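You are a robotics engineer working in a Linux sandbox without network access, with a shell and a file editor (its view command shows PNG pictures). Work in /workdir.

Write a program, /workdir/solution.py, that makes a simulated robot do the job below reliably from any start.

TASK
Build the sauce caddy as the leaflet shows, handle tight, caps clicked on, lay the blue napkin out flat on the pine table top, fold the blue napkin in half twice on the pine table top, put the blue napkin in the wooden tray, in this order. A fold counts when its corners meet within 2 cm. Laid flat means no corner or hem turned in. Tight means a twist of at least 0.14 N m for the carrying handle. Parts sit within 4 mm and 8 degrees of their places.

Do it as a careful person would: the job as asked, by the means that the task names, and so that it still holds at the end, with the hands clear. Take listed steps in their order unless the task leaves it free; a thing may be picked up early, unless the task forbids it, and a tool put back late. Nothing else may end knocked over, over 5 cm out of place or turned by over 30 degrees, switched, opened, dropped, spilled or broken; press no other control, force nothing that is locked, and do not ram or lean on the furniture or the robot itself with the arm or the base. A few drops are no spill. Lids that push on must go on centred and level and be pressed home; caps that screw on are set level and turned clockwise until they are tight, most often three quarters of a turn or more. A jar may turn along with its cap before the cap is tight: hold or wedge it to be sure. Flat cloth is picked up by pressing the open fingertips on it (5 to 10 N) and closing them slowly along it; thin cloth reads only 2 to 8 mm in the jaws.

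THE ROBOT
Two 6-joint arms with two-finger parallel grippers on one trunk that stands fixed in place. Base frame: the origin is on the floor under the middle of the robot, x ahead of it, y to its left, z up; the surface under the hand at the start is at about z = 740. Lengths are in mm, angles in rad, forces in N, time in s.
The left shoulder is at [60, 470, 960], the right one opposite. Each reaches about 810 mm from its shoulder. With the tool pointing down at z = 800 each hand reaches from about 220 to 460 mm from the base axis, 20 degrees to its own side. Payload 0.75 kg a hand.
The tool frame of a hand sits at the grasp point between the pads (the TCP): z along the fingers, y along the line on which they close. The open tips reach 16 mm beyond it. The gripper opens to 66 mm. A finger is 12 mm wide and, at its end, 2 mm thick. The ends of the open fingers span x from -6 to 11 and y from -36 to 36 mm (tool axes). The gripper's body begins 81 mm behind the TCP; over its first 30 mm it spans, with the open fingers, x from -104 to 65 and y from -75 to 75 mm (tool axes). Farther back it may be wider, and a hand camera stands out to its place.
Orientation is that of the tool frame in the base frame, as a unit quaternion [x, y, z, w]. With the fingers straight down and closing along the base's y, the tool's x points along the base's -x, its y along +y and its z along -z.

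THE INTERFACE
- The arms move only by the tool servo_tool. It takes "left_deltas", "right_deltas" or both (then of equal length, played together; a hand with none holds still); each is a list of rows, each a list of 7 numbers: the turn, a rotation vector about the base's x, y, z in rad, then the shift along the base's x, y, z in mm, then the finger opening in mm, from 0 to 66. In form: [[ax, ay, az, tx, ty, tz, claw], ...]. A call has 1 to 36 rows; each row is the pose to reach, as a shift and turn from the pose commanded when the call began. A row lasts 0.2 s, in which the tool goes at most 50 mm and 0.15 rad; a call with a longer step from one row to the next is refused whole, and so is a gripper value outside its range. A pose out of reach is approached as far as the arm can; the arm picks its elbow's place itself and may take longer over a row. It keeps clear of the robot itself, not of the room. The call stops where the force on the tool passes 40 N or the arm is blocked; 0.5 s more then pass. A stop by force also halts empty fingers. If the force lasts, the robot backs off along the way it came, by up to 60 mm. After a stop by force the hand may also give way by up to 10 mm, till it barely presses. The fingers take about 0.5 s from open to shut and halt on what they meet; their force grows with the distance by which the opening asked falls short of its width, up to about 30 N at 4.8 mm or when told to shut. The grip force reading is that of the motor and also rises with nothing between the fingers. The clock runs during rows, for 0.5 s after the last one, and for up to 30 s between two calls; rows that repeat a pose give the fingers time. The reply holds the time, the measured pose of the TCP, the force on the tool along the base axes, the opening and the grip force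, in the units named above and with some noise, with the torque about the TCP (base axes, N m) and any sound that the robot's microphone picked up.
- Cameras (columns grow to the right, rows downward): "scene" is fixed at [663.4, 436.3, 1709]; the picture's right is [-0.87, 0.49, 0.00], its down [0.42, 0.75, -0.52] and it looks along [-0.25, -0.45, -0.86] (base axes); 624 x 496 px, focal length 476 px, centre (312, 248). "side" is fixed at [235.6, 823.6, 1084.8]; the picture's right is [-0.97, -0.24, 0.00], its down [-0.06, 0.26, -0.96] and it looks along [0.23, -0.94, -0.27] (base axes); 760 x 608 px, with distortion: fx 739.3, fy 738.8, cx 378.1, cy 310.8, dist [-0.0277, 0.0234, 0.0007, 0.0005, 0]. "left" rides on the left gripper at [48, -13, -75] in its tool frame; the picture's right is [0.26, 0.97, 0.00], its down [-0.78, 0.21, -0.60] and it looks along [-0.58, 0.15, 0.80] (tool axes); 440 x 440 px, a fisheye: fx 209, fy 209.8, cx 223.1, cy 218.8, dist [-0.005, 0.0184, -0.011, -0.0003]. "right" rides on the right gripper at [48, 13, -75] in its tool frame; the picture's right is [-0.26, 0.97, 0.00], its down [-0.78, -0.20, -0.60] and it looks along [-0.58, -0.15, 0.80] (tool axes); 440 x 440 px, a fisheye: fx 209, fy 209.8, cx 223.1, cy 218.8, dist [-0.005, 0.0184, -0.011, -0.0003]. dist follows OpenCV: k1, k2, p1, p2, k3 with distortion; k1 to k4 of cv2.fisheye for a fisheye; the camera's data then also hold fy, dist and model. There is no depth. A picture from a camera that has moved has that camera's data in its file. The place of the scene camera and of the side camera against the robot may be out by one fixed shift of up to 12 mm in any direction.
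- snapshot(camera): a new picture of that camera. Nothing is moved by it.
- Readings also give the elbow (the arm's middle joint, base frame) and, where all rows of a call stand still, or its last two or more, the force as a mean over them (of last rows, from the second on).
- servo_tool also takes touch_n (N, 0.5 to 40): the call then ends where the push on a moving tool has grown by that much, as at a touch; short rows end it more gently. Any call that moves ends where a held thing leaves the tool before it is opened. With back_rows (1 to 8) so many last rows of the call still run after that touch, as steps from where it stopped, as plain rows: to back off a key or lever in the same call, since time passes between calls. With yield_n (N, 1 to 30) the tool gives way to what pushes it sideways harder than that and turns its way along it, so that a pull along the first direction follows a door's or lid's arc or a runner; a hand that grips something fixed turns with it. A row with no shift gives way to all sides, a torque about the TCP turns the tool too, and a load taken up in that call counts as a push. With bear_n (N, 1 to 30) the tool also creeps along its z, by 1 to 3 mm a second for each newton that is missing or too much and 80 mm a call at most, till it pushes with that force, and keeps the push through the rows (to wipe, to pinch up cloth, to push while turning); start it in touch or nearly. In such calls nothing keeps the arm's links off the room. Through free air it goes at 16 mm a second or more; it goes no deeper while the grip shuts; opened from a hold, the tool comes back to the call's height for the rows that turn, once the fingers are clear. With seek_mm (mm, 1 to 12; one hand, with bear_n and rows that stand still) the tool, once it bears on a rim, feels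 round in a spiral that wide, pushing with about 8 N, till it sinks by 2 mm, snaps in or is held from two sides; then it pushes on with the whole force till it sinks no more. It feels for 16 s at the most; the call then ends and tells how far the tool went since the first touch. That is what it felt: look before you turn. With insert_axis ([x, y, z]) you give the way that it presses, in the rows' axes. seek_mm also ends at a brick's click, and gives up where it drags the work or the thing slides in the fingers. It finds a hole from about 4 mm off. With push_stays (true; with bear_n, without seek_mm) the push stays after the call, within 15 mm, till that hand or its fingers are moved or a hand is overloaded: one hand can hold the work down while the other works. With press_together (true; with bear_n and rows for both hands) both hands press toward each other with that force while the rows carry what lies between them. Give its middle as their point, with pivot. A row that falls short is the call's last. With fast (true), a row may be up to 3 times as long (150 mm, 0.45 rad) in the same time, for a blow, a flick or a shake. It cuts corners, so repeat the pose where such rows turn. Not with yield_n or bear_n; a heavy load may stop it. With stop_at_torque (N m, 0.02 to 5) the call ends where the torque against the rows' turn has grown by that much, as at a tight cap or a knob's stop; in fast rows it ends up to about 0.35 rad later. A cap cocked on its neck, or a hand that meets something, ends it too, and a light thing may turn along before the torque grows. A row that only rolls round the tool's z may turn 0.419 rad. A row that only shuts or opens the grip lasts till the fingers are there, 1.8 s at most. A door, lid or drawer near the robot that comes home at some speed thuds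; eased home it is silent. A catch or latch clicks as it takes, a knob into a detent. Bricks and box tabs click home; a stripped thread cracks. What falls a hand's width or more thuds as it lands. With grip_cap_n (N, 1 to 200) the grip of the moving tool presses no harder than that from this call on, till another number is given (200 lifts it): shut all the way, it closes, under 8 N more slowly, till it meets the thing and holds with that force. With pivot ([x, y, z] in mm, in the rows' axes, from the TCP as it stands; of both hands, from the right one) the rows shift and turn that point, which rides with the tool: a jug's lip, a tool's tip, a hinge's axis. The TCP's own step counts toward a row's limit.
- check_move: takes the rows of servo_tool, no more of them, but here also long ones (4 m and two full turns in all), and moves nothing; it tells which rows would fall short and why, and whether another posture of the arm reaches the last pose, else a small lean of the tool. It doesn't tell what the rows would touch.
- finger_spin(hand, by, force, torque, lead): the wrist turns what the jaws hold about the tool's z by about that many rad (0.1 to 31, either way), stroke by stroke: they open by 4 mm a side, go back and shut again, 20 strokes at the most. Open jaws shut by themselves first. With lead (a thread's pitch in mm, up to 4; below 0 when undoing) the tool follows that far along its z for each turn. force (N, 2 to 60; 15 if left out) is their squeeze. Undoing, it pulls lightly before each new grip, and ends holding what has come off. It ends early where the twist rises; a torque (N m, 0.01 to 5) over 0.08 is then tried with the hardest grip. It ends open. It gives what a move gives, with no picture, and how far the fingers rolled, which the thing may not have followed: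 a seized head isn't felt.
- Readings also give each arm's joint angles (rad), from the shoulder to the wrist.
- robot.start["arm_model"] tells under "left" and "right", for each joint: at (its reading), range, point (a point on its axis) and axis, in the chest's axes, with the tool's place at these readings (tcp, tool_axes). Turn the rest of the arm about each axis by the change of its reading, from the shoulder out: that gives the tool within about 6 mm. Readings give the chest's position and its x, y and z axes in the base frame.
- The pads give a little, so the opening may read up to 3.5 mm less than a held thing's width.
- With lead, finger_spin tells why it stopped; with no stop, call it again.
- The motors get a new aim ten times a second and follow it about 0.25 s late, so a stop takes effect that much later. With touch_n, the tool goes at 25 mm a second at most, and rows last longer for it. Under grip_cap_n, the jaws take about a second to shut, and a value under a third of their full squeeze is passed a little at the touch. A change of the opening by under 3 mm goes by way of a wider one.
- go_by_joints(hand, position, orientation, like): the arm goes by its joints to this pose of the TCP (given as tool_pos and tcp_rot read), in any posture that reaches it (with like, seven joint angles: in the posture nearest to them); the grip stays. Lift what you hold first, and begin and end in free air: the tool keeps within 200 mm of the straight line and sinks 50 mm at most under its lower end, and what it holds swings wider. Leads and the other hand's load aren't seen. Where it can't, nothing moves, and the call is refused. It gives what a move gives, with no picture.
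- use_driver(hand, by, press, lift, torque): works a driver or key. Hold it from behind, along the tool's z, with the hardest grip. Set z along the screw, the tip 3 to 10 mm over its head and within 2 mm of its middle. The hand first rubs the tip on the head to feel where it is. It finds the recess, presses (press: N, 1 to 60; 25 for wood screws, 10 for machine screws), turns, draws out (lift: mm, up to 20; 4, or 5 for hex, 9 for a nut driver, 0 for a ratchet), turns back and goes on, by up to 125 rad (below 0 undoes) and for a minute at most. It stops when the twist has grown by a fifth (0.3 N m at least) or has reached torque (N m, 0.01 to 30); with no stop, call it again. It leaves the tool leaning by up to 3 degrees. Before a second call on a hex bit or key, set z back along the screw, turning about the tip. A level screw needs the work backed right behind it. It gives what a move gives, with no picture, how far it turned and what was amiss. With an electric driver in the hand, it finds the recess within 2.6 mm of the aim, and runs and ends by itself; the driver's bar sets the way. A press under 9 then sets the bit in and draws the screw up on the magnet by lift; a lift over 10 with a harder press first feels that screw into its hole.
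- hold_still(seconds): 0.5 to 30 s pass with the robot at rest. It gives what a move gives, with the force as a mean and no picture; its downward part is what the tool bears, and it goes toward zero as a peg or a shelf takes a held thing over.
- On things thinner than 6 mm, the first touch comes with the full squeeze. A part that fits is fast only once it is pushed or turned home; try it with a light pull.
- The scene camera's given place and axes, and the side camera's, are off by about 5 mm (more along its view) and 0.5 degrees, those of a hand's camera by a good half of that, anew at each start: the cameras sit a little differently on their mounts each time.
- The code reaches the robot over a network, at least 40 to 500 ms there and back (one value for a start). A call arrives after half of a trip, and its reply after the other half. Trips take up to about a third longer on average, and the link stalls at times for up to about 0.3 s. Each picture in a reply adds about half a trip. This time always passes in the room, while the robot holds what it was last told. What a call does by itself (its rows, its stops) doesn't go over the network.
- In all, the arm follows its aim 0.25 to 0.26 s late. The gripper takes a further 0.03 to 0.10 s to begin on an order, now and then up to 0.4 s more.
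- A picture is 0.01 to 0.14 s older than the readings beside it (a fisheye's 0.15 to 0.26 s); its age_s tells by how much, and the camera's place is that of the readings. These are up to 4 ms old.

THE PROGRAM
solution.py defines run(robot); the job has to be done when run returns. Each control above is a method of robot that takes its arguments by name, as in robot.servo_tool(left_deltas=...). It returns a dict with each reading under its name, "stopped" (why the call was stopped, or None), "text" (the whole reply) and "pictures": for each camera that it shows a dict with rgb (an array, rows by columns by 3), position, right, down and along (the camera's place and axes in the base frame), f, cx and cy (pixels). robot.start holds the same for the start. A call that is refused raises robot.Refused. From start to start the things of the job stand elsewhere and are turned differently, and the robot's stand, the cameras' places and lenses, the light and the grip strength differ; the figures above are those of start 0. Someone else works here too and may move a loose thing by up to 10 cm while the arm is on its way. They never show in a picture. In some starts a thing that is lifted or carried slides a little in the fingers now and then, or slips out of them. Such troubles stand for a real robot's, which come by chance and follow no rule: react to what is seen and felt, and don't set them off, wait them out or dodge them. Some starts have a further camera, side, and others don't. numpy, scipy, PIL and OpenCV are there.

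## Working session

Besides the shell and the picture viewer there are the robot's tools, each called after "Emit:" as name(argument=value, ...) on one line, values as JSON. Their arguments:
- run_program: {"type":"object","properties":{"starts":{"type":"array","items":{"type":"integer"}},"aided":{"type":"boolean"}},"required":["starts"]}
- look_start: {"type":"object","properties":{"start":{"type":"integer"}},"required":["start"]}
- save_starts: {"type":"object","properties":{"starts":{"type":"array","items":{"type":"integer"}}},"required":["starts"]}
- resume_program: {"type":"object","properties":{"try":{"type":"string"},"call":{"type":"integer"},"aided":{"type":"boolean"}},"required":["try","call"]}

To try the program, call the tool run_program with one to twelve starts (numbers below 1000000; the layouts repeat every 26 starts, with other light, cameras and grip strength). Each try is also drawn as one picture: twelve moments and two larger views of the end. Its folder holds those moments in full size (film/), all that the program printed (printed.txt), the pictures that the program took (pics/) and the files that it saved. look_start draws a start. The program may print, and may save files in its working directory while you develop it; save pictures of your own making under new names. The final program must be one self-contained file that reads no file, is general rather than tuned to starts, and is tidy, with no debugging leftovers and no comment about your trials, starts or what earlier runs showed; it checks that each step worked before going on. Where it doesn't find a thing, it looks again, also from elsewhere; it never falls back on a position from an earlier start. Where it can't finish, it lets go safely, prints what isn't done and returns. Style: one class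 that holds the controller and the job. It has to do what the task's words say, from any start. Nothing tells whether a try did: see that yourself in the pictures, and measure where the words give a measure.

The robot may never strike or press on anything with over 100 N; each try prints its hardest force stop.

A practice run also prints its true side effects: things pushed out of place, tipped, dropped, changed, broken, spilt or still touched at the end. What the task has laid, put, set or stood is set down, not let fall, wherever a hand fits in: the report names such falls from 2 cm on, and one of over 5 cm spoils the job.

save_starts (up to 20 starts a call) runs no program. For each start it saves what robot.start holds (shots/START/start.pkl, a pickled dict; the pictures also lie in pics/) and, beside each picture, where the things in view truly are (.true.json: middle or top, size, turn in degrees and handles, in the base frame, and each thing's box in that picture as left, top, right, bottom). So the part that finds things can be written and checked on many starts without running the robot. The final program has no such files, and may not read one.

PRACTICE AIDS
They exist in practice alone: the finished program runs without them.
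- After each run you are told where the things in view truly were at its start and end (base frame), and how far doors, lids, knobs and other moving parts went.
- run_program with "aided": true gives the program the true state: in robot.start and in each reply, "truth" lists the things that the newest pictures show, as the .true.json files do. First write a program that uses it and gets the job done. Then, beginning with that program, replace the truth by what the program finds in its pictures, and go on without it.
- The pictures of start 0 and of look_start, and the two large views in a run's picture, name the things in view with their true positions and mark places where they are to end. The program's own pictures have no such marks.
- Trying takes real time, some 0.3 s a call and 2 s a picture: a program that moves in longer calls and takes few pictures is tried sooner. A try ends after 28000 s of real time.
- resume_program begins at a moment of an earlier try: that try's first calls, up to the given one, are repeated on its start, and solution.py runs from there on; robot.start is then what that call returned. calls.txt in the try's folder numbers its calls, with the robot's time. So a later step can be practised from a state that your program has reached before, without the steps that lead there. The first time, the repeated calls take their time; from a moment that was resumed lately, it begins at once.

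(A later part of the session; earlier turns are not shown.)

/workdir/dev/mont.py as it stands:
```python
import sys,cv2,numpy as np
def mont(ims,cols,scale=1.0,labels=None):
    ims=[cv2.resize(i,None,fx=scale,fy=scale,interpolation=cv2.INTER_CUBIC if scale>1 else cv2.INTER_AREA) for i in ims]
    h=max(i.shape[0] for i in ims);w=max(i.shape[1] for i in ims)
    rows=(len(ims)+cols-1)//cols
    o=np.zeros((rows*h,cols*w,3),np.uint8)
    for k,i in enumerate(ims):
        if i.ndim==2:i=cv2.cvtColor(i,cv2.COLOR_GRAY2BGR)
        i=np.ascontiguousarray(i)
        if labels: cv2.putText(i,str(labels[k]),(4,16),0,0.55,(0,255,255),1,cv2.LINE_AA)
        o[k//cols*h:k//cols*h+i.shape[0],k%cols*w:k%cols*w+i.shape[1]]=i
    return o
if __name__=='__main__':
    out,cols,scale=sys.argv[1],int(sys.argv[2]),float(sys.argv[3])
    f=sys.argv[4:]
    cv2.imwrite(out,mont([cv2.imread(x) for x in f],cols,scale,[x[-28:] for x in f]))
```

```bash
cd /workdir; cat src/60_seeing.py src/70_planning.py src/99_run.py
```

```text
    # ------------------------------------------------------------ seeing

    @staticmethod
    def camera_pose(picture):
        left, _, right = np.linalg.svd(np.transpose([picture[k] for k in ('right', 'down', 'along')]))
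        return np.array(picture['position'], float), left @ right

    def look(self, name):
        """Takes a picture; the view's pose follows the calibration."""
        picture = self.call('snapshot', camera=name)['pictures'][name]
        camera, rgb = self.cameras[name], np.asarray(picture['rgb'])
        if camera.pine is None:
            camera.pine = pine_colour(rgb)
        view = Record(
            name=name, fisheye=picture.get('model') == 'fisheye',
            focal=np.array([picture['f'], picture.get('fy', picture['f'])]),
            centre=np.array([picture['cx'], picture['cy']]),
            dist=np.array(picture.get('dist', [0] * 5), float),
            smooth=cv2.GaussianBlur(rgb, (0, 0), .7), maps=colour_maps(rgb, camera.pine),
            free=np.full(rgb.shape[:2], 255, np.uint8))
        if name in HANDS:
            joints = inverse(name, *compose(self.camera_pose(picture), invert(camera.mount)),
                             self.joints(name)[3])
            flex = unknown([.001] * 3 + [.3] * 3)
            view.unknowns = [camera.error, self.arms[name].error, flex]
            view.hand = Record(unknowns=view.unknowns[1:], gap=self.gap(name),
                               pose=lambda: displaced(self.tool(name, joints), flex.value))
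            view.pose = lambda: displaced(compose(view.hand.pose(), camera.mount), camera.error.value)
        else:
            view.unknowns = [camera.error]
            view.pose = lambda: displaced(camera.mount, camera.error.value)
        self.refresh(view)
        return view

    def refresh(self, view):
        """Brings a view's pose up to date; masks the hand's own fingers and the leaflet's print."""
        view.pos, view.rot = view.pose()
        view.free[:] = 0 if view.name in HANDS else 255
        if view.name in HANDS:
            pos, rot = view.hand.pos, view.hand.rot = view.hand.pose()
            cv2.circle(view.free, view.centre.astype(int).tolist(), int(1.08 * view.focal[0]), 255, -1)
            view.free[int(view.centre[1] + .65 * view.focal[1]):] = 0
            for piece in finger_pieces(view.hand.gap):
                blank_out(view.free, project(view, piece @ rot.T + pos), 2)
        view.open = np.minimum(view.free, 255 - view.maps['dark'])
        view.real = view.open.copy()
        leaflet = self.things['leaflet']
        if leaflet.pos is not None:
            slope = np.array([LEAFLET_LEAN, 0, LEAFLET_HEIGHT])
            face = np.array([[slope * t + (0, y * (LEAFLET_HALF + 5), 0) for y in np.linspace(-1, 1, 7)]
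                             for t in np.linspace(0, 1, 5)]) @ leaflet.rot.T + leaflet.pos
            for i, k in product(range(4), range(6)):
                patch = face[i:i + 2, k:k + 2].reshape(4, 3)
                if ((patch - view.pos) @ view.rot[:, 2]).min() > 0:
                    blank_out(view.real, project(view, patch), 1)

    def add_thing(self, name, kind, colour, base=None, offset=()):
        self.things[name] = Record(name=name, kind=kind, colour=colour, pos=None, rot=np.eye(3),
                                   base=self.things.get(base), offset=np.array(offset, float),
                                   fitted=False)

    def scan(self, views, thing, near=None, radius=0.):
        """Searches for a standing thing, near a place or all over the table; gives score and pose."""
        coarse = {'table': 30, 'leaflet': 16, 'tray': 12, 'caddy': 10}.get(thing.kind, 6)
        yaws = {'leaflet': np.arange(-.35, .36, .07), 'tray': np.arange(8) * np.pi / 16,
                'caddy': np.arange(8) * np.pi / 16}.get(thing.kind, [0.])
        if near is not None:
            places = grid(at_height(near, TABLE), radius, radius, coarse)
        elif thing.kind == 'table':
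            places = grid((570, 0, TABLE), 150, 390, coarse)
        elif thing.kind == 'leaflet':
            places = grid(self.things['table'].pos + (80, 0, 0), 112, 496, coarse)
        else:
            places = grid(self.things['table'].pos, *BOX['table'][:2], coarse)
        if thing.kind not in ('table', 'leaflet') and self.things['leaflet'].pos is not None:
            local = (places - self.things['leaflet'].pos) @ self.things['leaflet'].rot
            places = places[(local[:, 0] < 0) | (abs(local[:, 1]) > LEAFLET_HALF)]
        _, pos, yaw = search(views, thing, places, yaws)
        score, pos, yaw = search(views, thing, grid(pos, coarse, coarse, coarse / 4),
                                 yaw + np.linspace(-.09, .09, 7) if len(yaws) > 1 else yaws)
        return score, (pos, rot_z(yaw))

    def find_all(self, views):
        for thing in self.things.values():
            thing.score, pose = self.scan(views, thing)
            thing.pos, thing.rot = pose if thing.score > .25 or thing.kind == 'table' else (None, pose[1])
            if thing.kind == 'leaflet':
                for view in views:
                    self.refresh(view)

    def calibrate(self, views, sightings, noise):
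        """Fits the arms, the cameras and the things' places to what has been seen."""
        blocks = {id(block): block for view in views for block in view.unknowns}
        places = [loosen(thing, on_table(thing))
                  for thing in self.things.values() if thing.pos is not None]
        adjust(sightings, [*blocks.values(), *places], noise)
        for view in views:
            self.refresh(view)

    def spot(self, views, radius):
        """Rough sightings of the things' middles, for as long as the cameras are far off."""
        sightings = []
        for view, thing in product(views, self.things.values()):
            if thing.pos is not None and thing.kind not in ('table', 'leaflet'):
                score, (pos, _) = self.scan([view], thing, thing.pos, radius)
                middle = UP * template(thing.kind)[0][0, 2]
                if score > .5:
                    sightings.append(Record(view=view, thing=thing, points=np.array([middle] * 2),
                                            pixels=project(view, pos + middle), across=np.eye(2)))
        return sightings

    @staticmethod
    def edges(view, thing, reach):
        eye = (view.pos - thing.pos) @ thing.rot
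        return [trace(view, thing, edge, reach) for edge in outlines(thing, eye) if len(edge[0])]

    @staticmethod
    def finger_edges(view, reach):
        sightings = []
        for side, (outward, tip, root) in product((-1, 1), FINGER_EDGES):
            points = (np.linspace(tip, root, 24) + (0, view.hand.gap / 2, 0)) * (1, side, 1)
            tangents = np.tile(unit(points[1] - points[0]), (len(points), 1))
            normals = np.tile((0., side * outward, 0.), (len(points), 1))
            sightings.append(trace(view, view.hand, (points, tangents, normals, 'finger'), reach))
        return sightings

    def list_things(self):
        self.add_thing('table', 'table', 'pine')
        self.add_thing('leaflet', 'leaflet', 'white')
        self.add_thing('tray', 'tray', 'brown')
        self.add_thing('caddy', 'caddy', 'brown')
        self.add_thing('handle', 'handle', 'brown', 'caddy', UP * BOX['caddy'][2])
        wells = {colour: (x * WELL_OFFSET, y * WELL_OFFSET, WELL_FLOOR) for colour, (x, y) in WELL_OF.items()}
        self.add_thing('salt', 'salt', 'white', 'caddy', wells['white'])
        for colour in SAUCES:
            self.add_thing(colour + ' bottle', 'bottle', colour, 'caddy', wells[colour])
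            self.add_thing(colour + ' cap', 'cap', colour, colour + ' bottle', UP * CAP_SEAT)

    def survey(self):
        """Looks the table over, finds the things and calibrates both arms against them."""
        self.list_things()
        self.follow({hand: self.swing(hand, self.rest_pose(hand)) for hand in HANDS})
        fixed = self.overview()
        views = fixed + self.sweep()
        self.work_out(fixed, views)
        self.find_heap(views)
        self.find_plate(views)
        self.bench = self.choose_bench()

    def overview(self):
        """The fixed cameras' views, with the arms out of the way."""
        for hand in HANDS:
            self.park(hand)
        return [self.look(name) for name in self.cameras if name not in HANDS]

    def sweep(self):
        """Views from the empty hands, from all round the table."""
        views = []
        for index in range(len(SURVEY)):
            tracks = {}
            for hand in self.empty_hands():
                mirror = np.array([1, SIDE[hand], 1, 1, SIDE[hand], SIDE[hand]])
                station = SURVEY[index if hand == 'left' else index - len(SURVEY) // 2]
                pos, spot, heading = np.split(mirror * station, [3, 5])
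                tracks[hand] = self.swing(hand, (pos, aimed(at_height(spot, TABLE) - pos, heading[0])))
                self.arms[hand].gap = OPEN if index % 3 != 1 else 40.
            self.follow(tracks, rest=2)
            views += [self.look(hand) for hand in tracks]
        return views

    def locate(self, thing):
        """Searches the whole table for a thing that is not where it was."""
        views, rot = self.overview(), thing.rot if thing.kind in BOX else np.eye(3)
        for again in (True, False):
            score, (thing.pos, turned) = self.scan([self.isolate(view, thing) for view in views], thing)
            thing.rot = least_turned(turned, rot)
            if score > .2:
                close = self.look_at(thing.pos, grid(thing.pos + UP * 290, 180, 180, 90))
                if self.recheck([close] if close else views, thing):
                    return
            if again:
                views = self.overview() + self.sweep()
        thing.pos = None
        raise RuntimeError(f'the {thing.name} is not to be found')

    def work_out(self, fixed, views):
        def fingers(reach):
            return [s for view in views[len(fixed):] for s in self.finger_edges(view, reach)]

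        for reach in (22, 14, 8, 4):
            self.calibrate(views, fingers(reach), reach)
        for evidence, radius, noise in ((fixed, 96, 6.), (views, 36, 3.)):
            self.find_all(evidence)
            self.calibrate(views, self.spot(views, radius) + fingers(4), noise)
        for reaches in ((8, 6, 4), (5, 3, 2, 2)):
            self.find_all(views)
            marks = [thing for thing in self.things.values()
                     if thing.pos is not None and thing.kind not in ('leaflet', 'salt', 'handle')]
            for reach in reaches:
                found = [s for view, thing in product(views, marks) for s in self.edges(view, thing, reach)]
                self.calibrate(views, found + fingers(reach), .4 * reach)
        self.find_all(views)
        for thing in self.things.values():
            if thing.pos is not None and thing.kind != 'leaflet':
                self.measure(views, thing, on_table(thing))

    def measure(self, views, thing, sigma, frame=None, reaches=(8, 5, 3, 2, 2)):
        """Fits a thing, with all that is fitted to it, to its edges; gives the share found in place."""
        change, parts = loosen(thing, sigma, frame), {thing.name: thing}
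        for part in self.things.values():
            if part.fitted and part.base.name in parts:
                parts[part.name] = part
                part.unknowns = [change]
                part.pose = lambda part=part: compose(part.base.pose(), (part.offset, np.eye(3)))
                part.pos, part.rot = part.pose()
        sights = [(self.isolate(view, part), part) for view, part in product(views, parts.values())]
        for reach in reaches:
            sightings = [s for view, part in sights for s in self.edges(view, part, reach)]
            adjust(sightings, [change], .5 * reach)
        found = sum((abs(misfit(s)) < 1.2).sum() for s in sightings)
        return found / (sum(s.expected for s in sightings) + 5)

    def isolate(self, view, thing):
        """A copy of the view in which things that hide this one, or look like it, are masked."""
        view = Record(**{**vars(view), 'free': view.free.copy()})
        for other in self.things.values():
            if other is thing or other.pos is None or other.kind in ('table', 'leaflet'):
                continue
            hull = hull_points(other)
            alike = other.colour == thing.colour and thing.kind != 'handle'
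            hides = other.kind in PROFILE and (
                thing.pos is None or thing.kind not in PROFILE or other.pos[2] > thing.pos[2] + 60
                or (hull[:, 2].max() > thing.pos[2]
                    and norm((other.pos - view.pos)[:2]) < norm((thing.pos - view.pos)[:2])))
            if (alike or hides) and ((hull - view.pos) @ view.rot[:, 2]).min() > 0:
                blank_out(view.free, project(view, hull), 2)
        view.open, view.real = np.minimum(view.open, view.free), np.minimum(view.real, view.free)
        return view

    def recheck(self, views, thing):
        """Measures a thing on the table anew, even if it was moved; tells whether it is seen."""
        pos, rot = thing.pos, thing.rot
        fits = [(.4, pos, rot), (self.measure(views, thing, on_table(thing)) + .1, thing.pos, thing.rot)]
        if fits[1][0] < .6:
            thing.pos = None
            score, (thing.pos, turned) = self.scan([self.isolate(view, thing) for view in views],
                                                   thing, pos, 130)
            thing.rot = least_turned(turned, rot)
            if score > .25:
                fits.append((self.measure(views, thing, on_table(thing)), thing.pos, thing.rot))
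        share, thing.pos, thing.rot = max(fits, key=lambda fit: fit[0])
        self.follow_up()
        return share > .4

    def find_heap(self, views):
        """The space that the napkin fills, as points."""
        table = self.things['table']
        points = np.vstack([grid(table.pos + UP * z, *BOX['table'][:2], 10) for z in range(2, 70, 12)])
        blue, seen = np.zeros((2, len(points)))
        for view in views:
            pixels = project(view, points)
            visible = sample(view.real, pixels)
            blue += visible * sample(view.maps['blue'], pixels)
            seen += visible
        self.heap = points[blue > .8 * seen + .3]
        self.napkin = self.heap.mean(0) if len(self.heap) else table.pos

    # ------------------------------------------------------------ planning

    def arm_spheres(self, hand, track, gap=None):
        """Spheres that cover the arm and its load, for each set of joint angles."""
        arm = self.arms[hand]
        body = hand_spheres(hand, self.gap(hand) if gap is None else gap)
        for thing in self.carried(hand) if gap is None else ():
            pos, rot = compose(invert(self.tool(hand)), (thing.pos, thing.rot))
            spheres = thing_spheres(thing)
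            body = np.vstack([body, np.c_[spheres[:, :3] @ rot.T + pos, spheres[:, 3]]])
        centres = []
        for q in track:
            elbow, wrist, rot = arm_frames(hand, q + arm.error.value[:6])
            centres.append(np.vstack([(body[:, :3] + UP * HAND_LENGTH) @ rot.T + wrist,
                                      np.linspace(elbow, wrist, 6)]))
        return np.array(centres) + arm.error.value[6:], np.r_[body[:, 3], [48] * 6]

    def clearance(self, hand, track, gap=None, ignore=()):
        """How far the arm keeps from everything; given a gap, as if empty and the other parked."""
        centres, radii = self.arm_spheres(hand, track, gap)
        room = centres[..., 2] - TABLE + np.where(radii < 8, 30, 0)
        room = np.minimum(room, norm((centres - SHOULDER[hand])[..., :2]) - 90
                          + 3 * np.maximum(centres[..., 2] - SHOULDER[hand][2], 0))
        skipped = [thing.name for thing in (*ignore, *self.carried(hand))]
        for thing in self.things.values():
            if thing.pos is not None and thing.name not in skipped:
                room = np.minimum(room, distance_to(thing, centres))
        if len(self.heap):
            room = np.minimum(room, KDTree(self.heap).query(centres, distance_upper_bound=120)[0] - 4)
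        if gap is None:
            others, sizes = self.arm_spheres(OTHER[hand], [self.joints(OTHER[hand])])
            for centre, size in zip(others[0][sizes > 10], sizes[sizes > 10]):
                room = np.minimum(room, norm(centres - centre) - size - 10)
        return (room - radii).min(1)

    def apart(self, tracks):
        """How far the arms keep from each other on tracks that they follow together."""
        if len(tracks) < 2:
            return np.inf
        (a, size_a), (b, size_b) = [self.arm_spheres(hand, track[::-2], OPEN) for hand, track in tracks.items()]
        return (norm(a[:, :, None] - b[:, None]) - size_a[:, None] - size_b).min()

    def swing_to(self, poses, **options):
        """Swings one arm or both to their poses, on a way as wide as keeps them apart."""
        direct = {hand: self.swing(hand, pose) for hand, pose in poses.items()}
        bow = np.outer(np.sin(np.linspace(0, np.pi, 25)).clip(0) ** .7, np.eye(6)[0])
        choices = [{hand: list(track - width * bow) for hand, track in direct.items()} for width in (0, .1, .2, .3)]
        self.follow(max(choices, key=lambda tracks: min(round(self.apart(tracks), 0), 40)), **options)

    def awkwardness(self, hand, poses, gap, headroom=0., ignore=()):
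        """A cost for each pose, which is come at from above; infinite where it can't be taken."""
        joints = np.array([[self.joints_for(hand, raised(pose, height))
                            for height in np.linspace(0, headroom, 3 if headroom else 1)]
                           for pose in poses])
        cost = np.full(len(poses), np.inf)
        fine = within_limits(joints).all(1)
        if fine.any():
            q = joints[fine]
            room = self.clearance(hand, q.reshape(-1, 6), gap, ignore).reshape(len(q), -1).min(1)
            cost[fine] = (np.where(room > 1, 4 * np.exp(-room.clip(0) / 8), np.inf)
                          + 1.5 * ramp(q[:, :, 2].min(1), 1.1, .5) ** 2 + 1.5 * ramp(abs(q[:, 0, 4]), .6, 0) ** 2
                          + ramp(q[:, 0, 1], 1.1, 1.2) + .3 * q[:, 0, 3] ** 2 + .04 * q[:, 0, 5] ** 2)
        return cost

    def overhead(self, hand, pose, z):
        """The pose raised to a height, and drawn in as far as the arm's reach demands."""
        pos = at_height(pose[0], max(z, pose[0][2]))
        least_bend = JOINT_LOW[2] - .05 + .4 * ramp(pos[2] - pose[0][2], 60, 120)
        for _ in range(20):
            if self.joints_for(hand, (pos, pose[1]))[2] > least_bend:
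                break
            pos = pos + 12 * unit((SHOULDER[hand] - pos) * (1, 1, 0))
        return pos, pose[1]

    def travel(self, hand, pose, speed=1.):
        for _ in range(4):
            self.follow({hand: self.way_to(hand, pose)}, speed, rest=2)
            if norm(self.tool(hand)[0] - pose[0]) < 30:
                return
        raise RuntimeError(f'the {hand} arm does not get to where it is sent')

    def way_to(self, hand, pose):
        """A track to a pose in free air that keeps clear of everything."""
        ways = []
        for z in (0, 880, 920, 960, 1000, 1050, 1100, 1160):
            track = self.line(hand, [self.overhead(hand, self.tool(hand), z)])
            top = self.joints_for(hand, self.overhead(hand, pose, z))
            track += list(np.linspace(track[-1], top, 30)) + self.line(hand, [pose], top)
            room = self.clearance(hand, track)
            ways.append((min(room[12:44].min(), 30), -z, track))
            if ways[-1][0] == 30:
                break
        return max(ways)[2]

    def park(self, hand):
        if norm(self.tool(hand)[0] - self.rest_pose(hand)[0]) > 40:
            self.travel(hand, self.rest_pose(hand))

    def best_grasp(self, hand, thing, pose, tilt, gap, ignore=()):
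        """The cost and heading of the best grasp at this tilt, were the thing at this pose."""
        headings = bearing((pose[0] - SHOULDER[hand]) @ pose[1]) + np.arange(24) * np.pi / 12
        cost = self.awkwardness(hand, [grasp_on(thing.kind, pose, heading, tilt) for heading in headings],
                                gap, HOVER, [thing, *ignore])
        return cost.min(), headings[cost.argmin()]

    def grasp_costs(self, hand, thing, pose, play, tilts=TILTS):
        gap = min(OPEN, GRASP[thing.kind][2] + play)
        return np.array([self.best_grasp(hand, thing, pose, tilt, gap, self.mates(thing, pose))[0]
                         + (.5 if tilt >= 0 else 1.5) * abs(tilt) for tilt in tilts])

    def mates(self, thing, pose):
        """The part that the thing is joined to, if the pose is its seat."""
        return [thing.base] if norm(pose[0] - self.seat(thing)[0]) < 1 else []

    def viewpoint(self, target, places):
        """The hand and pose, with the camera at one of the places, from which to see a point best."""
        options = []
        for hand in self.empty_hands():
            poses, penalties = [], []
            for place, heading, tilt in product(places, np.arange(12) * np.pi / 6, (0, .35, .7)):
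                rot = pointing(heading, tilt)
                off_axis = np.arccos(unit(target - place) @ rot[:, 2])
                if off_axis < .3 or (off_axis < .75 and -.3 < unit(target - place) @ rot[:, 0] < .05):
                    poses.append((place - rot @ self.cameras[hand].mount[0], rot))
                    penalties.append(off_axis + norm(target - place) / 300
                                     + norm(place - self.tool(hand)[0]) / 1500)
            if poses:
                cost = self.awkwardness(hand, [raised(pose, -20) for pose in poses], OPEN, 20) + penalties
                options.append((cost.min(), hand, poses[cost.argmin()]))
        cost, hand, pose = min(options, default=(np.inf, None, None))
        return (hand, pose) if np.isfinite(cost) else None

    def look_at(self, target, places):
        """A view of a point from one of the places, or None if no hand gets there."""
        found = self.viewpoint(target, places)
        if not found:
            return None
        hand, pose = found
        self.park(OTHER[hand])
        self.arms[hand].gap = OPEN
        self.travel(hand, pose)
        return self.look(hand)


def run(robot):
    Job(robot).run()
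```

```bash
cd /workdir; cat src/80_caddy.py; cat dev/t.py; cat dev/wrap.py; cat dev/build.py
```

```text
    # ------------------------------------------------------------ handling parts

    def seat(self, thing):
        """Where the part belongs, on its base as that stands now."""
        return compose((thing.base.pos, thing.base.rot), (thing.offset, np.eye(3)))

    def carried(self, hand):
        load = self.arms[hand].load
        if load is None:
            return []
        return [load] + [thing for thing in self.things.values() if thing.fitted and load.kind == 'caddy']

    def follow_up(self):
        """Moves what the hands hold along with them, and fitted parts along with their bases."""
        for hand, arm in self.arms.items():
            if arm.load is not None:
                arm.load.pos, arm.load.rot = compose(self.tool(hand), arm.hold)
        for thing in self.things.values():
            if thing.fitted:
                thing.pos, thing.rot = self.seat(thing)

    def find_plate(self, views):
        """Turns the caddy's frame so that the brass plate lies toward its -y."""
        caddy = self.things['caddy']
        sides = [caddy.rot @ rot_z(k * np.pi / 2) for k in range(4)]

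        def evidence(view):
            view = self.isolate(view, caddy)
            brass, weight = np.transpose([brassiness(view, caddy.pos, rot) for rot in sides])
            return (np.clip(brass, 0, .25) - .09) * weight

        total, unseen = sum(map(evidence, views), np.zeros(4)), [0, 1, 2, 3]
        while unseen and not (total.max() > .15 and np.sort(total)[2] < .01):
            side = max(unseen, key=total.__getitem__)
            unseen.remove(side)
            places = [sides[side] @ (x, -y, z) + caddy.pos
                      for x in (-80, 0, 80) for y, z in ((170, 150), (200, 190), (230, 250))]
            view = self.look_at(sides[side] @ (0, -68, 14) + caddy.pos, places)
            if view:
                total += 3 * evidence(view)
        caddy.rot = sides[total.argmax()]

    def pick(self, hand, thing, tilt):
        """Takes a part up from the table; tells whether it is in the hand."""
        arm, width = self.arms[hand], GRASP[thing.kind][2]
        self.park(OTHER[hand])
        cost, heading = self.best_grasp(hand, thing, (thing.pos, thing.rot), tilt, min(OPEN, width + 22))
        planned = thing.pos

        def grasp():
            return grasp_on(thing.kind, (thing.pos, thing.rot), heading, tilt)

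        arm.gap = OPEN
        self.travel(hand, raised(grasp(), HOVER))
        for height in (20, 0):
            if not self.recheck([self.look(hand)], thing):
                thing.pos = None
            if thing.pos is None or norm(thing.pos - planned) > 12:
                self.move(hand, self.overhead(hand, self.tool(hand), TABLE + 200))
                return False
            arm.gap = min(OPEN, width + 22)
            self.settle(hand, raised(grasp(), height), 1.5 + height / 8)
        self.grip(hand, 0.)
        if abs(self.gap(hand) + 2 - width) > 6:
            self.let_go(hand)
            return False
        pos, rot = compose(invert(self.tool(hand)), (thing.pos, thing.rot))
        middle = pos + rot[:, 2] * GRASP[thing.kind][0]
        arm.load, arm.hold = thing, (pos - middle * (0, 1, 0), rot)
        self.move(hand, raised(self.tool(hand), HOVER), speed=.5, rest=2)
        return self.check_hold(hand, self.look(hand))

    def check_hold(self, hand, view):
        """Measures how the part lies in the fingers; tells whether it is still there."""
        arm = self.arms[hand]
        thing, tool = arm.load, (view.hand.pos, view.hand.rot)
        if self.gap(hand) < 2:
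            arm.load = thing.pos = None
            return False
        fits = []
        for bonus, sigma, reaches in ((.08, [.007, .01, 0, .5, .2, .5], (5, 3, 2, 2)),
                                      (0, [.02, .05, 0, 1.5, .2, 2], (14, 9, 5, 3, 2, 2))):
            thing.pos, thing.rot = compose(tool, arm.hold)
            pads = (thing.pos + thing.rot[:, 2] * GRASP[thing.kind][0], tool[1])
            fits.append((self.measure([view], thing, sigma, pads, reaches) + bonus, thing.pos, thing.rot))
        arm.hold = compose(invert(tool), max(fits, key=lambda fit: fit[0])[1:])
        self.follow_up()
        return True

    def let_go(self, hand, play=14):
        """Opens the fingers till they are free, and lifts the hand off."""
        self.arms[hand].load = None
        for _ in range(3):
            self.grip(hand, min(OPEN, self.gap(hand) + play))
            if self.reading[hand + '_gripper_force'] < 2:
                break
        clear = self.overhead(hand, self.tool(hand), self.tool(hand)[0][2] + HOVER)
        if self.move(hand, clear, speed=.4, rest=2)['stopped']:
            self.move(hand, clear, speed=.4, rest=2)

    def holding_at(self, hand, pos, rot):
        """The tool's pose, near to this rotation, at which its load stands upright at pos."""
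        offset, within = self.arms[hand].hold
        axis = rot @ within[:, 2]
        rot = turn(unit(np.cross(axis, UP)) * np.arccos(np.clip(axis[2], -1, 1))) @ rot
        return pos - rot @ offset, rot

    def bring(self, hand, pose, height):
        """Carries the load to above a pose; gives the tool's rotation for setting it down."""
        thing, axis = self.arms[hand].load, self.arms[hand].hold[1][:, 2]
        tilt = np.arctan2(-axis[0], -axis[2])
        _, heading = self.best_grasp(hand, thing, pose, tilt, self.gap(hand) + 12, self.mates(thing, pose))
        rot = grasp_on(thing.kind, pose, heading, tilt)[1]
        self.travel(hand, self.holding_at(hand, pose[0] + UP * height, rot), speed=.8)
        return rot

    def press(self, hand, force, rows, **options):
        return self.stay([hand], rows, bear_n=force, insert_axis=[0, 0, -1], **options)

    def lower(self, hand, pos):
        """Lowers the load to a place, or until it bears on something; gives the height that is left."""
        thing = self.arms[hand].load
        for _ in range(3):
            before = thing.pos[2]
            self.move(hand, self.holding_at(hand, pos, self.tool(hand)[1]), speed=.15, rest=1, touch_n=9)
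            if thing.pos[2] < pos[2] + 1.5 or thing.pos[2] > before - 2:
                break
        return thing.pos[2] - pos[2]

    def set_down(self, hand, pos):
        """Stands the load on the table."""
        thing = self.arms[hand].load
        rot = self.bring(hand, (pos, np.eye(3)), 30)
        if self.check_hold(hand, self.look(hand)):
            self.settle(hand, self.holding_at(hand, pos + UP * 10, rot), 2.)
            self.lower(hand, pos)
            self.let_go(hand, 22)
            thing.pos, thing.rot = pos, np.eye(3)

    def offer_up(self, hand, thing, height):
        """Brings the held part to just above its seat, by sight; tells whether it is still held."""
        caddy = self.things['caddy']
        for _ in range(4):
            planned = self.seat(thing)
            rot = self.bring(hand, planned, height + 25)
            for extra, tolerance in ((7, 2.5), (0, 1.1)):
                view = self.look(hand)
                if not self.check_hold(hand, view):
                    return False
                if not self.recheck([view], caddy) and extra:
                    self.locate(caddy)
                    if norm(self.seat(thing)[0] - planned[0]) < 10:
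                        self.bring(hand, planned, height + 25)
                if norm(self.seat(thing)[0] - planned[0]) >= 10:
                    break
                target = self.seat(thing)[0] + UP * (height + extra)
                self.settle(hand, self.holding_at(hand, target, rot), tolerance, 6)
            else:
                return True
        raise RuntimeError('the caddy does not stay in its place')

    def engage(self, hand, thing, rim, home):
        """Slips the held part past the rim of its seat, down to home; tells whether it went in."""
        for attempt in range(4):
            if not self.offer_up(hand, thing, rim + 5):
                return False
            target = self.seat(thing)[0] + UP * home
            if self.lower(hand, target) > .6 * (rim - home) and attempt:
                self.press(hand, 4, 8, seek_mm=5)
            if thing.pos[2] - target[2] < .6 * (rim - home):
                return True
        raise RuntimeError(f'the {thing.name} does not go onto its seat')

    def roll(self, hand, centre, angle, **options):
        """Turns the upright hand about the vertical through a point."""
        pos, rot = self.tool(hand)
        return self.move(hand, *[(at_height(centre, pos[2]), pointing(bearing(-rot[:, 0]) + part))
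                                 for part in np.linspace(0, angle, 5)[1:]], **options)

    def screw_on(self, hand, handle):
        """Turns the handle home stroke by stroke, bearing down so that the caddy can't turn along."""
        if not self.engage(hand, handle, 12, 3):
            return False
        for _ in range(10):
            self.press(hand, 14, 6)
            stroke = np.clip(SIDE[hand] * self.joints(hand)[5] + 2.3, .1, 4.8)
            tight = False
            if self.roll(hand, self.tool(hand)[0], -stroke, bear_n=14, stop_at_torque=.24)['stopped']:
                for _ in range(3):
                    self.send({hand: [(np.zeros(3), rot_z(-.04 * min(row, 4))) for row in range(1, 7)]},
                              bear_n=16)
                    tight = self.reading[hand + '_moment'][2] > .26
                    if tight:
                        break
            self.press(hand, 1, 6)
            self.arms[hand].load, handle.fitted = None, True
            self.grip(hand, 50.)
            if tight:
                return True
            self.recheck([self.look(hand)], self.things['caddy'])
            self.roll(hand, handle.pos, 2.5 - SIDE[hand] * self.joints(hand)[5])
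            heading = bearing(-self.tool(hand)[1][:, 0])
            self.settle(hand, grasp_on('handle', (handle.pos, np.eye(3)), heading, 0))
            self.grip(hand, 0.)
            if self.gap(hand) < 20:
                self.let_go(hand)
                return False
        raise RuntimeError('the handle does not come tight')

    def put_in_well(self, hand, thing):
        return self.engage(hand, thing, BOX['caddy'][2] - WELL_FLOOR, 0)

    def click_on(self, hand, cap):
        """Presses the cap onto its bottle until it is heard to snap."""
        snaps = self.snaps
        for _ in range(3):
            if not self.engage(hand, cap, 11, 2):
                return False
            for force in (18, 25, 30):
                if self.snaps == snaps:
                    self.press(hand, force, 8)
            self.press(hand, 1, 8)
            if self.snaps > snaps:
                return True
        raise RuntimeError(f'the {cap.name} does not click on')

    def seated(self, hand, thing):
        """Lets go of a part, and tells whether it is then seen on its seat; a cap was heard to be."""
        thing.fitted = True
        self.let_go(hand, 10)
        view = self.look(hand)
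        self.recheck([view], self.things['caddy'])
        return thing.kind == 'cap' or (
            self.measure([view], thing, [.01, .01, 0, 1, 1, 1], reaches=(4, 3, 2)) > .25
            and norm(thing.pos - self.seat(thing)[0]) < 4)

    def route(self, thing):
        """The hand and tilt to take a part with, and where to stand it for the other hand, if need be."""
        here = {hand: self.grasp_costs(hand, thing, (thing.pos, thing.rot), 22) for hand in HANDS}
        there = {hand: self.grasp_costs(hand, thing, self.seat(thing), 10) for hand in HANDS}
        if thing.kind == 'handle':
            there = {hand: np.where(TILTS == 0, cost, np.inf) for hand, cost in there.items()}
        options = [((here[hand] + there[hand]).min(), hand, TILTS[(here[hand] + there[hand]).argmin()], None)
                   for hand in HANDS]
        last = min(HANDS, key=lambda hand: there[hand].min())
        for first in HANDS:
            if min(option[0] for option in options) > here[first].min() + there[last].min() + 2:
                spots = self.free_spots(thing)
                far = np.maximum(norm(spots - SHOULDER[last]), norm(spots - SHOULDER[first]) - 110)
                for spot in spots[np.argsort(far.clip(520) + norm(spots - thing.pos) / 20)[:20]]:
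                    pose = (spot, np.eye(3))
                    onward = self.grasp_costs(last, thing, pose, 22, [TILTS[there[last].argmin()]])[0]
                    cost = here[first] + self.grasp_costs(first, thing, pose, 22) + onward + there[last].min()
                    brink = ramp(spot[0] - self.things['table'].pos[0] + BOX['table'][0], 110, 40)
                    options.append((cost.min() + 1 + brink, first, TILTS[cost.argmin()], spot))
        cost, *plan = min(options, key=lambda option: option[0])
        if not np.isfinite(cost):
            raise RuntimeError(f'no hand can get at the {thing.name}')
        return plan

    def free_spots(self, thing):
        """Places on the table with room all round."""
        table = self.things['table']
        spots = grid(table.pos, BOX['table'][0] - 40, BOX['table'][1] - 50, 25)
        room = np.min([distance_to(other, spots + UP * 10) for other in self.things.values()
                       if other.pos is not None and other is not thing], 0)
        if len(self.heap):
            room = np.minimum(room, KDTree(self.heap[:, :2]).query(spots[:, :2])[0])
        return spots[room > 50]

    def fit(self, thing, join):
        """Gets a part onto its seat, trying again until it is seen to sit there."""
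        for _ in range(8):
            if thing.pos is None:
                self.locate(thing)
            hand, tilt, spot = self.route(thing)
            if not self.pick(hand, thing, tilt):
                continue
            if spot is not None:
                self.set_down(hand, spot)
            elif join(hand, thing) and self.seated(hand, thing):
                return
            else:
                thing.fitted, thing.pos = False, None
        raise RuntimeError(f'the {thing.name} would not go on')

    def make_room(self):
        """Carries the empty caddy by its handle to where it is out of the napkin's way."""
        caddy, handle, table = (self.things[name] for name in ('caddy', 'handle', 'table'))
        hand, arm = 'left', self.arms['left']
        for _ in range(3):
            spots = grid(table.pos, BOX['table'][0] - 100, BOX['table'][1] - 110, 10)
            room = np.min([distance_to(other, spots + UP * 10) for other in self.things.values()
                           if other.pos is not None and other.kind not in ('caddy', 'handle', 'table')], 0)
            wish = (380, self.bench[1] + 480, TABLE)
            pos = spots[(norm((spots - wish) * (.5, 1, 0)) + 3 * np.maximum(135 - room, 0)).argmin()]
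            if caddy.pos[1] > pos[1] - 70:
                return
            heading = bearing(caddy.pos + pos - 2 * SHOULDER[hand])
            self.park(OTHER[hand])
            arm.gap = 55.
            self.travel(hand, raised(grasp_on('handle', (handle.pos, np.eye(3)), heading, 0), HOVER))
            self.recheck([self.look(hand)], caddy)
            for height in (40, 0):
                self.settle(hand, raised(grasp_on('handle', (handle.pos, np.eye(3)), heading, 0), height), 2.)
            self.grip(hand, 0.)
            if self.gap(hand) > 20:
                arm.load, arm.hold = caddy, compose(invert(self.tool(hand)), (caddy.pos, caddy.rot))
                self.move(hand, raised(self.tool(hand), 35), speed=.4)
                self.travel(hand, self.holding_at(hand, pos + UP * 35, pointing(heading)), speed=.6)
                self.settle(hand, self.holding_at(hand, pos + UP * 10, pointing(heading)), 3.)
                self.lower(hand, pos)
            self.let_go(hand, 20)
            caddy.pos, caddy.rot = at_height(caddy.pos, TABLE), rot_z(bearing(caddy.rot[:, 0]))
            if not self.recheck([self.look(hand)], caddy):
                self.locate(caddy)

    def build_caddy(self):
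        self.fit(self.things['handle'], self.screw_on)
        self.make_room()
        for name in ['salt'] + [colour + ' bottle' for colour in SAUCES]:
            self.fit(self.things[name], self.put_in_well)
        for colour in SAUCES:
            self.fit(self.things[colour + ' cap'], self.click_on)

job.survey();job.say('BENCH',job.bench);job.build_caddy();job.say('BUILT')
for h in HANDS:job.park(h)
Q=job.lay_flat();job.say('FLAT')
Q=job.fold_twice(Q);job.say('FOLDED')
job.draw_into_tray(Q);job.find_tray();job.hang('end')
import pickle, traceback, time as _time
cv2.setNumThreads(1)
class Recorder:
    def __init__(s,rb):
        s.rb=rb;s.start=rb.start;s.Refused=rb.Refused;s.f=open('rec.pkl','wb');s.n=0;s.put('start',{},rb.start)
    def put(s,name,k,r):
        r=dict(r);r['pictures']={c:{**p,'rgb':cv2.imencode('.png',p['rgb'])[1]} for c,p in r.get('pictures',{}).items()}
        pickle.dump((name,k,r),s.f);s.f.flush()
    def __getattr__(s,name):
        def f(**k):
            r=getattr(s.rb,name)(**k);s.n+=1;s.put(name,k,r);return r
        return f
exec(open('/workdir/dev/hooks.py').read())
def run(robot):
    m=__import__('re').match(r'#resume (\S+) (\d+)',BODY)
    job=DevJob.restore(Recorder(robot),m[1],int(m[2])) if m else DevJob(Recorder(robot));t0=_time.time()
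    try: exec(open('/workdir/dev/cx.py').read()+BODY,{**globals(),'job':job})
    except Exception:
        job.say(traceback.format_exc());print(traceback.format_exc().splitlines()[-1])
    job.keep();job.say('END real',round(_time.time()-t0),'cpu',round(_time.process_time()))
"""build.py final | build.py dev 'python statements using job'"""
import sys,glob
src=''.join(open(f).read() for f in sorted(glob.glob('/workdir/src/*.py')))
open('/workdir/dev/sol.py','w').write(src)
if len(sys.argv)>1:
    if sys.argv[1]=='dev':
        body=sys.argv[2] if len(sys.argv)>2 else 'job.run()'
        if body.endswith('.py'): body=open(body).read()
        src+='\n\nBODY='+repr(body)+'\n'+open('/workdir/dev/wrap.py').read()
    open('/workdir/solution.py','w').write(src)
compile(src,'x','exec')
```

```bash
cd /workdir; cat dev/hooks.py; cat dev/traced.txt; cat dev/nl dev/lg dev/cl; cat dev/bc.py; cat dev/replay.py; cat dev/ed.py
```

```text
np.set_printoptions(precision=2,suppress=True,linewidth=200)
TNAME={'caddy':'sauce caddy','salt':'salt shaker','handle':'carrying handle','tray':'wooden tray','table':'pine table top','leaflet':'leaflet',**{f'{c} bottle':f'{c} squeeze bottle' for c in SAUCES},**{f'{c} cap':f'{c} nozzle cap' for c in SAUCES}}
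class DevJob(Job):
    logfile='log.txt'
    def __init__(s,robot):
        s.T={t['name']:t for t in robot.start.get('truth',[])};s.views=[]
        super().__init__(robot)
    def say(s,*a):
        with open(s.logfile,'a') as f: print('%d t%.0f'%(s.robot.n,s.reading['t']),*a,file=f)
    def dump(s):
        return {k:v for k,v in vars(s).items() if k not in('robot','reading','views','things','arms','logfile')}|dict(
          things={n:{k:(v.name if k=='base' and v else v) for k,v in vars(t).items() if k not in('pose','unknowns')} for n,t in s.things.items()},
          arms={h:{k:(v.name if k=='load' and v else v) for k,v in vars(a).items()} for h,a in s.arms.items()})
    @classmethod
    def restore(c,robot,run,n):
        f=open(f'/workdir/runs/{run}/states.pkl','rb')
        while True:
            m,d=pickle.load(f)
            if m==n:break
        s=c.__new__(c);s.robot=robot;robot.n=n;s.reading=dict(robot.start);vars(s).update(d)
        s.things={k:Record(**t) for k,t in d['things'].items()};s.arms={h:Record(**a) for h,a in d['arms'].items()}
        for t in s.things.values():t.base=s.things.get(t.base)
        for a in s.arms.values():a.load=s.things.get(a.load)
        return s
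    def keep(s):
        if s.logfile=='log.txt':
            with open('states.pkl','ab') as f:pickle.dump((s.robot.n,s.dump()),f)
    def call(s,control,**k):
        s.keep()
        r=super().call(control,**k)
        s.T.update({t['name']:t for t in r.get('truth',[])})
        x=[l.replace('; the commanded pose is now the measured one','')[:150] for l in r['text'].split('\n') if l and not l.startswith(('left_','right_','chest','t:','stops so far','left joints','right joints'))]
        if control!='snapshot' and (x or r['stopped']): s.say('  <',control,{a:b for a,b in k.items() if 'deltas' not in a and a!='insert_axis'},'STOP' if r['stopped'] else '',x)
        return r
    def truth(s,name): return s.T.get(TNAME.get(name,name))
    def tr(s,name):
        t=s.truth(name)
        return t and '[T %s z%s tilt %s yaw %s]'%(t['centre'][:2],t['foot_top_z'],t.get('tilt'),t['yaw'])
    def measure(s,views,thing,*a,**k):
        p=thing.pos;r=super().measure(views,thing,*a,**k)
        if len(views)<6 and not(len(a)>2 and a[2][0]==5):s.say('  measure',thing.name,thing.pos.round(1),'d',(thing.pos-p).round(1),'axis',np.degrees(thing.rot[:2,2]).round(1),'share %.2f'%r,s.tr(thing.name) or '')
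        return r
    def settle(s,hand,pose,*a,**k):
        n=s.robot.n;r=super().settle(hand,pose,*a,**k);p,R=s.tool(hand)
        s.say('  settle',s.robot.n-n,(p-pose[0]).round(1),np.degrees(turn_vector(R@pose[1].T)).round(1));return r
    def press(s,hand,*a,**k):
        p=s.tool(hand)[0];r=super().press(hand,*a,**k);L=s.arms[hand].load
        s.say('  press',a,k,'moved',(s.tool(hand)[0]-p).round(1),'F',s.reading[hand+'_ft_force'],'gap',s.gap(hand),'load-seat',(L.pos-s.seat(L)[0]).round(1) if L is not None and L.base is not None else '');return r
def _short(x):
    if isinstance(x,Record):return getattr(x,'name','rec')
    if isinstance(x,np.ndarray):return str(x.round(1).tolist()) if x.size<13 and x.shape!=(3,3) else 'arr'
    if isinstance(x,(list,tuple)):return '('+','.join(map(_short,x[:6]))+')'
    if isinstance(x,dict):return '{'+','.join(f'{k}:{_short(v)}' for k,v in x.items())+'}'
    if isinstance(x,float):return '%.2f'%x
    return getattr(x,'__name__',str(x))
def _trace(name):
    def f(s,*a,**k):
        s.say('>',name,_short(a));r=getattr(Job,name)(s,*a,**k)
        if r is not None:s.say('=',name,_short(r),'gaps',s.gap('left'),s.gap('right'))
        return r
    if hasattr(Job,name):setattr(DevJob,name,f)
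for _n in open('/workdir/dev/traced.txt').read().split():_trace(_n)
def _draw(s,tag,vs,o,marks=()):
    t=s.truth('blue napkin');c=np.array([420.,0,TABLE+2]) if o is None else (o.min(0)+o.max(0))/2
    s.say('NAP',tag,*([np.array(t['own_corners']).astype(int).tolist(),t.get('lies_open'),t.get('top_z')] if t else []),'gaps',s.gap('left'),s.gap('right'))
    P=grid(c,220,220,1).reshape(441,441,3).transpose(1,0,2)[::-1,::-1]
    acc=0;W=0
    for v in vs:
        px=project(v,P);w=(sample(v.free,px)*(sample(np.maximum(v.maps['cloth'],v.maps['bare']),px)+.01)*v.focal[0]/norm(P-v.pos)*abs(unit(P-v.pos)[...,2]))**8+1e-25
        acc=acc+w[...,None]*sample(v.smooth,px)/s.cameras[v.name].pine*(200,160,105);W=W+w[...,None]
    im=np.ascontiguousarray((255*np.clip(acc/W,0,1)**.8).astype(np.uint8)[...,::-1])
    uv=lambda p:(220-(np.asarray(p,float)-c)[...,1::-1])
    if o is not None:
        dots(im,uv(o[::4]),1,(0,255,255),4)
        K=corners_of(o);s.say('   area %.0f'%area(o)**.5,[(*k.pos[:2].astype(int).tolist(),int(np.degrees(k.angle)),int(k.blunt)) for k in K])
        for k in K:dots(im,uv(k.pos),1,(0,160,0),20)
    if t:
        for i,p in enumerate(t['own_corners']):dots(im,uv(p),1,(0,0,255),14);cv2.putText(im,str(i),tuple((uv(p)+4).astype(int).tolist()),0,.45,(0,0,255))
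    for m in marks:dots(im,uv(m),1,(255,255,255),24)
    cv2.putText(im,f'{s.robot.n} {tag} {c[:2].astype(int)}',(3,14),0,.5,(0,0,0))
    if s.logfile=='log.txt':cv2.imwrite('top_%04d.png'%s.robot.n,im)
    return im
DevJob.draw=_draw
def dots(im,uv,sc,col,r=7):
    for u in np.reshape(uv,(-1,2)):
        if np.abs(u).max()<2000:cv2.circle(im,tuple((((u+.5)*sc-.5)*8).astype(int).tolist()),r,col,-1,cv2.LINE_AA,3)
def _hang(s,tag):
    s.look('side' if 'side' in s.cameras else 'scene');t=s.truth('blue napkin')
    s.say('HANG',tag,*([np.array(t['own_corners']).astype(int).tolist()] if t else []),'tips',s.fingertips('left').round(),s.fingertips('right').round(),'span %.1f'%norm(s.fingertips('left')-s.fingertips('right')),'Fy',s.reading['left_ft_force'][1],s.reading['right_ft_force'][1],'g',s.gap('left'),s.gap('right'))
DevJob.hang=_hang
route pick set_down look_at fit lower locate seated pinch spread trail hover fold take_by_tip give_up_hold move_caddy
#!/bin/bash
# napkin log, brief
sed -n '/BUILT/,$p' /workdir/runs/$(printf %03d $1)_start$2/log.txt > /tmp/nl.txt; [ -s /tmp/nl.txt ] || cp /workdir/runs/$(printf %03d $1)_start$2/log.txt /tmp/nl.txt
grep -v -E "settle| press |   area|> hover|= hover True|> pinch|give_up|> trail|> take_by|= take_by" /tmp/nl.txt | sed -E 's/, /,/g; s/  +/ /g; s/\. / /g; s/\.\]/]/g; s/\.0([],])/\1/g; s/ Fy [^g]*/ /; s/([0-9]\.[0-9])[0-9]+/\1/g; s/ t[0-9]+ / /; s/servo_tool //' | cut -c1-${W:-170}
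#!/bin/bash
# lg run start from to
awk -v a=${3:-0} -v b=${4:-99999} '($1+0>=a && $1+0<=b) || $1+0==0' /workdir/runs/$(printf %03d $1)_start$2/log.txt | sed -E 's/ gaps .*//; s/  +/ /g; s/\[ /[/g; s/ \]/]/g; s/\.0([],])/\1/g; s/the force on the tool changed by as much.*/touch/; s/stopped in row/row/; s/axis \[-?0\. -?0\.\] //; s/servo_tool //' | cut -c1-${W:-200}
#!/bin/bash
/workdir/dev/lg $@ | grep -v -E "settle| press " | sed -E 's/, /,/g; s/\. / /g; s/\.\]/]/g; s/ Fy [^g]*/ /'
"""bc.py run start size cols files...: crops round the blue, montage; files are globs in pics/ or top*"""
import cv2,numpy as np,sys,glob
d=f'/workdir/runs/{int(sys.argv[1]):03d}_start{sys.argv[2]}/';S=int(sys.argv[3]);C=int(sys.argv[4])
def crop(f):
    im=cv2.imread(f)
    if 'top_' in f:return cv2.resize(im,(S,S),interpolation=cv2.INTER_AREA)
    g=cv2.GaussianBlur(im,(0,0),1).astype(float);b=((g[...,0]+3)/(g[...,2]+3)>1.35).astype(np.uint8)
    n,l,st,_=cv2.connectedComponentsWithStats(b)
    if n<2:return cv2.resize(im,(S,S))
    x,y,w,h,_=st[1+st[1:,4].argmax()]
    s=max(w,h)+40;c=cv2.getRectSubPix(im,(int(s),int(s)),(float(x+w/2),float(y+h/2)))
    c=cv2.resize((255*(c/255)**.7).astype(np.uint8),(S,S),interpolation=cv2.INTER_CUBIC)
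    cv2.putText(c,f.split('/')[-1][:-4],(3,14),0,.5,(0,0,0));return c
fs=[f for g in sys.argv[5:] for f in sorted(glob.glob(d+('' if g.startswith('top') else 'pics/')+g+'.png'))]
L=[crop(f) for f in fs];L+=[L[0]*0]*(-len(L)%C)
cv2.imwrite('/workdir/v/a.png',np.vstack([np.hstack(L[i:i+C]) for i in range(0,len(L),C)]))
import pickle,sys,os,glob,time
os.environ.setdefault('OMP_NUM_THREADS','1');os.environ.setdefault('OPENBLAS_NUM_THREADS','1')
from sol import *
import sol
from mont import mont
cv2.setNumThreads(1)
exec(open('/workdir/dev/hooks.py').read())
def records(run):
    f=open(f'{run}/rec.pkl','rb');L=[]
    while True:
        try:L.append(pickle.load(f))
        except Exception:return L
def dec(r): return {**r,'pictures':{c:{**p,'rgb':cv2.imdecode(p['rgb'],1)} for c,p in r['pictures'].items()}}
class End(BaseException):pass
class Replay:
    class Refused(Exception):pass
    def __init__(s,run,stop=None): s.L=records(run);s.start=dec(s.L[0][2]);s.n=0;s.stop=stop
    def __getattr__(s,name):
        def f(**k):
            s.n+=1
            if s.n>=len(s.L) or s.L[s.n][0]!=name or (s.stop and s.n>s.stop): raise End(s.n,name)
            return dec(s.L[s.n][2])
        return f
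def rundir(s,n=None): return sorted(glob.glob(f'/workdir/runs/{"%03d"%n if n else "*"}_start{s}'))[-1]
def mk(run,stop=None,log='/dev/null'):
    j=DevJob(Replay(run,stop));j.logfile=log;return j
COL=dict(red=(0,0,255),green=(0,255,0),yellow=(0,255,255),blue=(255,0,0),brown=(0,70,140),white=(255,255,255),dark=(120,0,120),pine=(90,110,110))
def paint(v): return np.clip(sum(v.maps[k][...,None]/255*np.array(c) for k,c in COL.items()),0,255).astype(np.uint8)
def dots(im,uv,sc,col,r=7):
    for u in np.reshape(uv,(-1,2)):
        if np.abs(u).max()<2000:cv2.circle(im,tuple((((u+.5)*sc-.5)*8).astype(int).tolist()),r,col,-1,cv2.LINE_AA,3)
def show(v,things=(),sc=1,sight=(),mask=True):
    im=cv2.resize(v.smooth[...,::-1],None,fx=sc,fy=sc,interpolation=cv2.INTER_CUBIC)
    if mask:cv2.drawContours(im,cv2.findContours(cv2.resize(v.free,None,fx=sc,fy=sc,interpolation=0),cv2.RETR_LIST,1)[0],-1,(160,0,160),1)
    for t in things:
        if t.pos is None:continue
        P=template('leaflet')[0] if t.kind=='leaflet' else np.vstack([e[0] for e in outlines(t,(v.pos-t.pos)@t.rot)])
        dots(im,project(v,P@t.rot.T+t.pos),sc,(255,255,0))
    for s in sight:
        if s.view is v:dots(im,s.pixels,sc,(0,0,255))
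    return im
def at(run,n):
    """Job restored just before call n+1 of a (possibly resumed) run"""
    d=f'/workdir/runs/{run}';first=pickle.load(open(d+'/states.pkl','rb'))[0]
    rb=Replay(d);j=DevJob.restore(rb,run,n);j.logfile='/dev/stdout';rb.n=n-first
    for _,_,r in rb.L[:rb.n+1]:j.reading.update(r)
    return j
import glob
def rep(a,b,n=1):
    fs=[f for f in glob.glob('/workdir/src/*.py') if a in open(f).read()]
    assert len(fs)==1,(fs,a[:80]);s=open(fs[0]).read();assert n==0 or s.count(a)==n,(s.count(a),a[:80])
    open(fs[0],'w').write(s.replace(a,b))
def span(a,z,b):
    """replace from the start of a up to (not including) z"""
    fs=[f for f in glob.glob('/workdir/src/*.py') if a in open(f).read()]
    assert len(fs)==1,(fs,a[:80]);s=open(fs[0]).read();assert s.count(a)==1,a
    i=s.index(a);k=len(s) if z is None else s.index(z,i+len(a))
    open(fs[0],'w').write(s[:i]+b+s[k:])
def fn(b):
    """replace the function or method of the same name"""
    import re
    m=re.search(r'^( *)def (\w+)\(',b,re.M);ind,name=m.groups();a=f'\n{ind}def {name}('
    fs=[f for f in glob.glob('/workdir/src/*.py') if a in open(f).read()];assert len(fs)==1,(fs,name)
    s=open(fs[0]).read();i=s.index(a)+1
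    e=re.search(r'\n\n+(?= {0,%d}\S)|\n*\Z'%len(ind),s[i:])
    open(fs[0],'w').write(s[:i]+b.strip('\n')+s[i+e.start():])
```

```bash
cd /workdir; for s in 0 2 5; do echo == $s; dev/nl 050 $s | cut -c1-170 | head -60; done
```

```text
== 0
== 2
== 5sed: can't read /workdir/runs/040_start0/log.txt: No such file or directory
cp: cannot stat '/workdir/runs/040_start0/log.txt': No such file or directory
sed: can't read /workdir/runs/040_start2/log.txt: No such file or directory
cp: cannot stat '/workdir/runs/040_start2/log.txt': No such file or directory
sed: can't read /workdir/runs/040_start5/log.txt: No such file or directory
cp: cannot stat '/workdir/runs/040_start5/log.txt': No such file or directory
```

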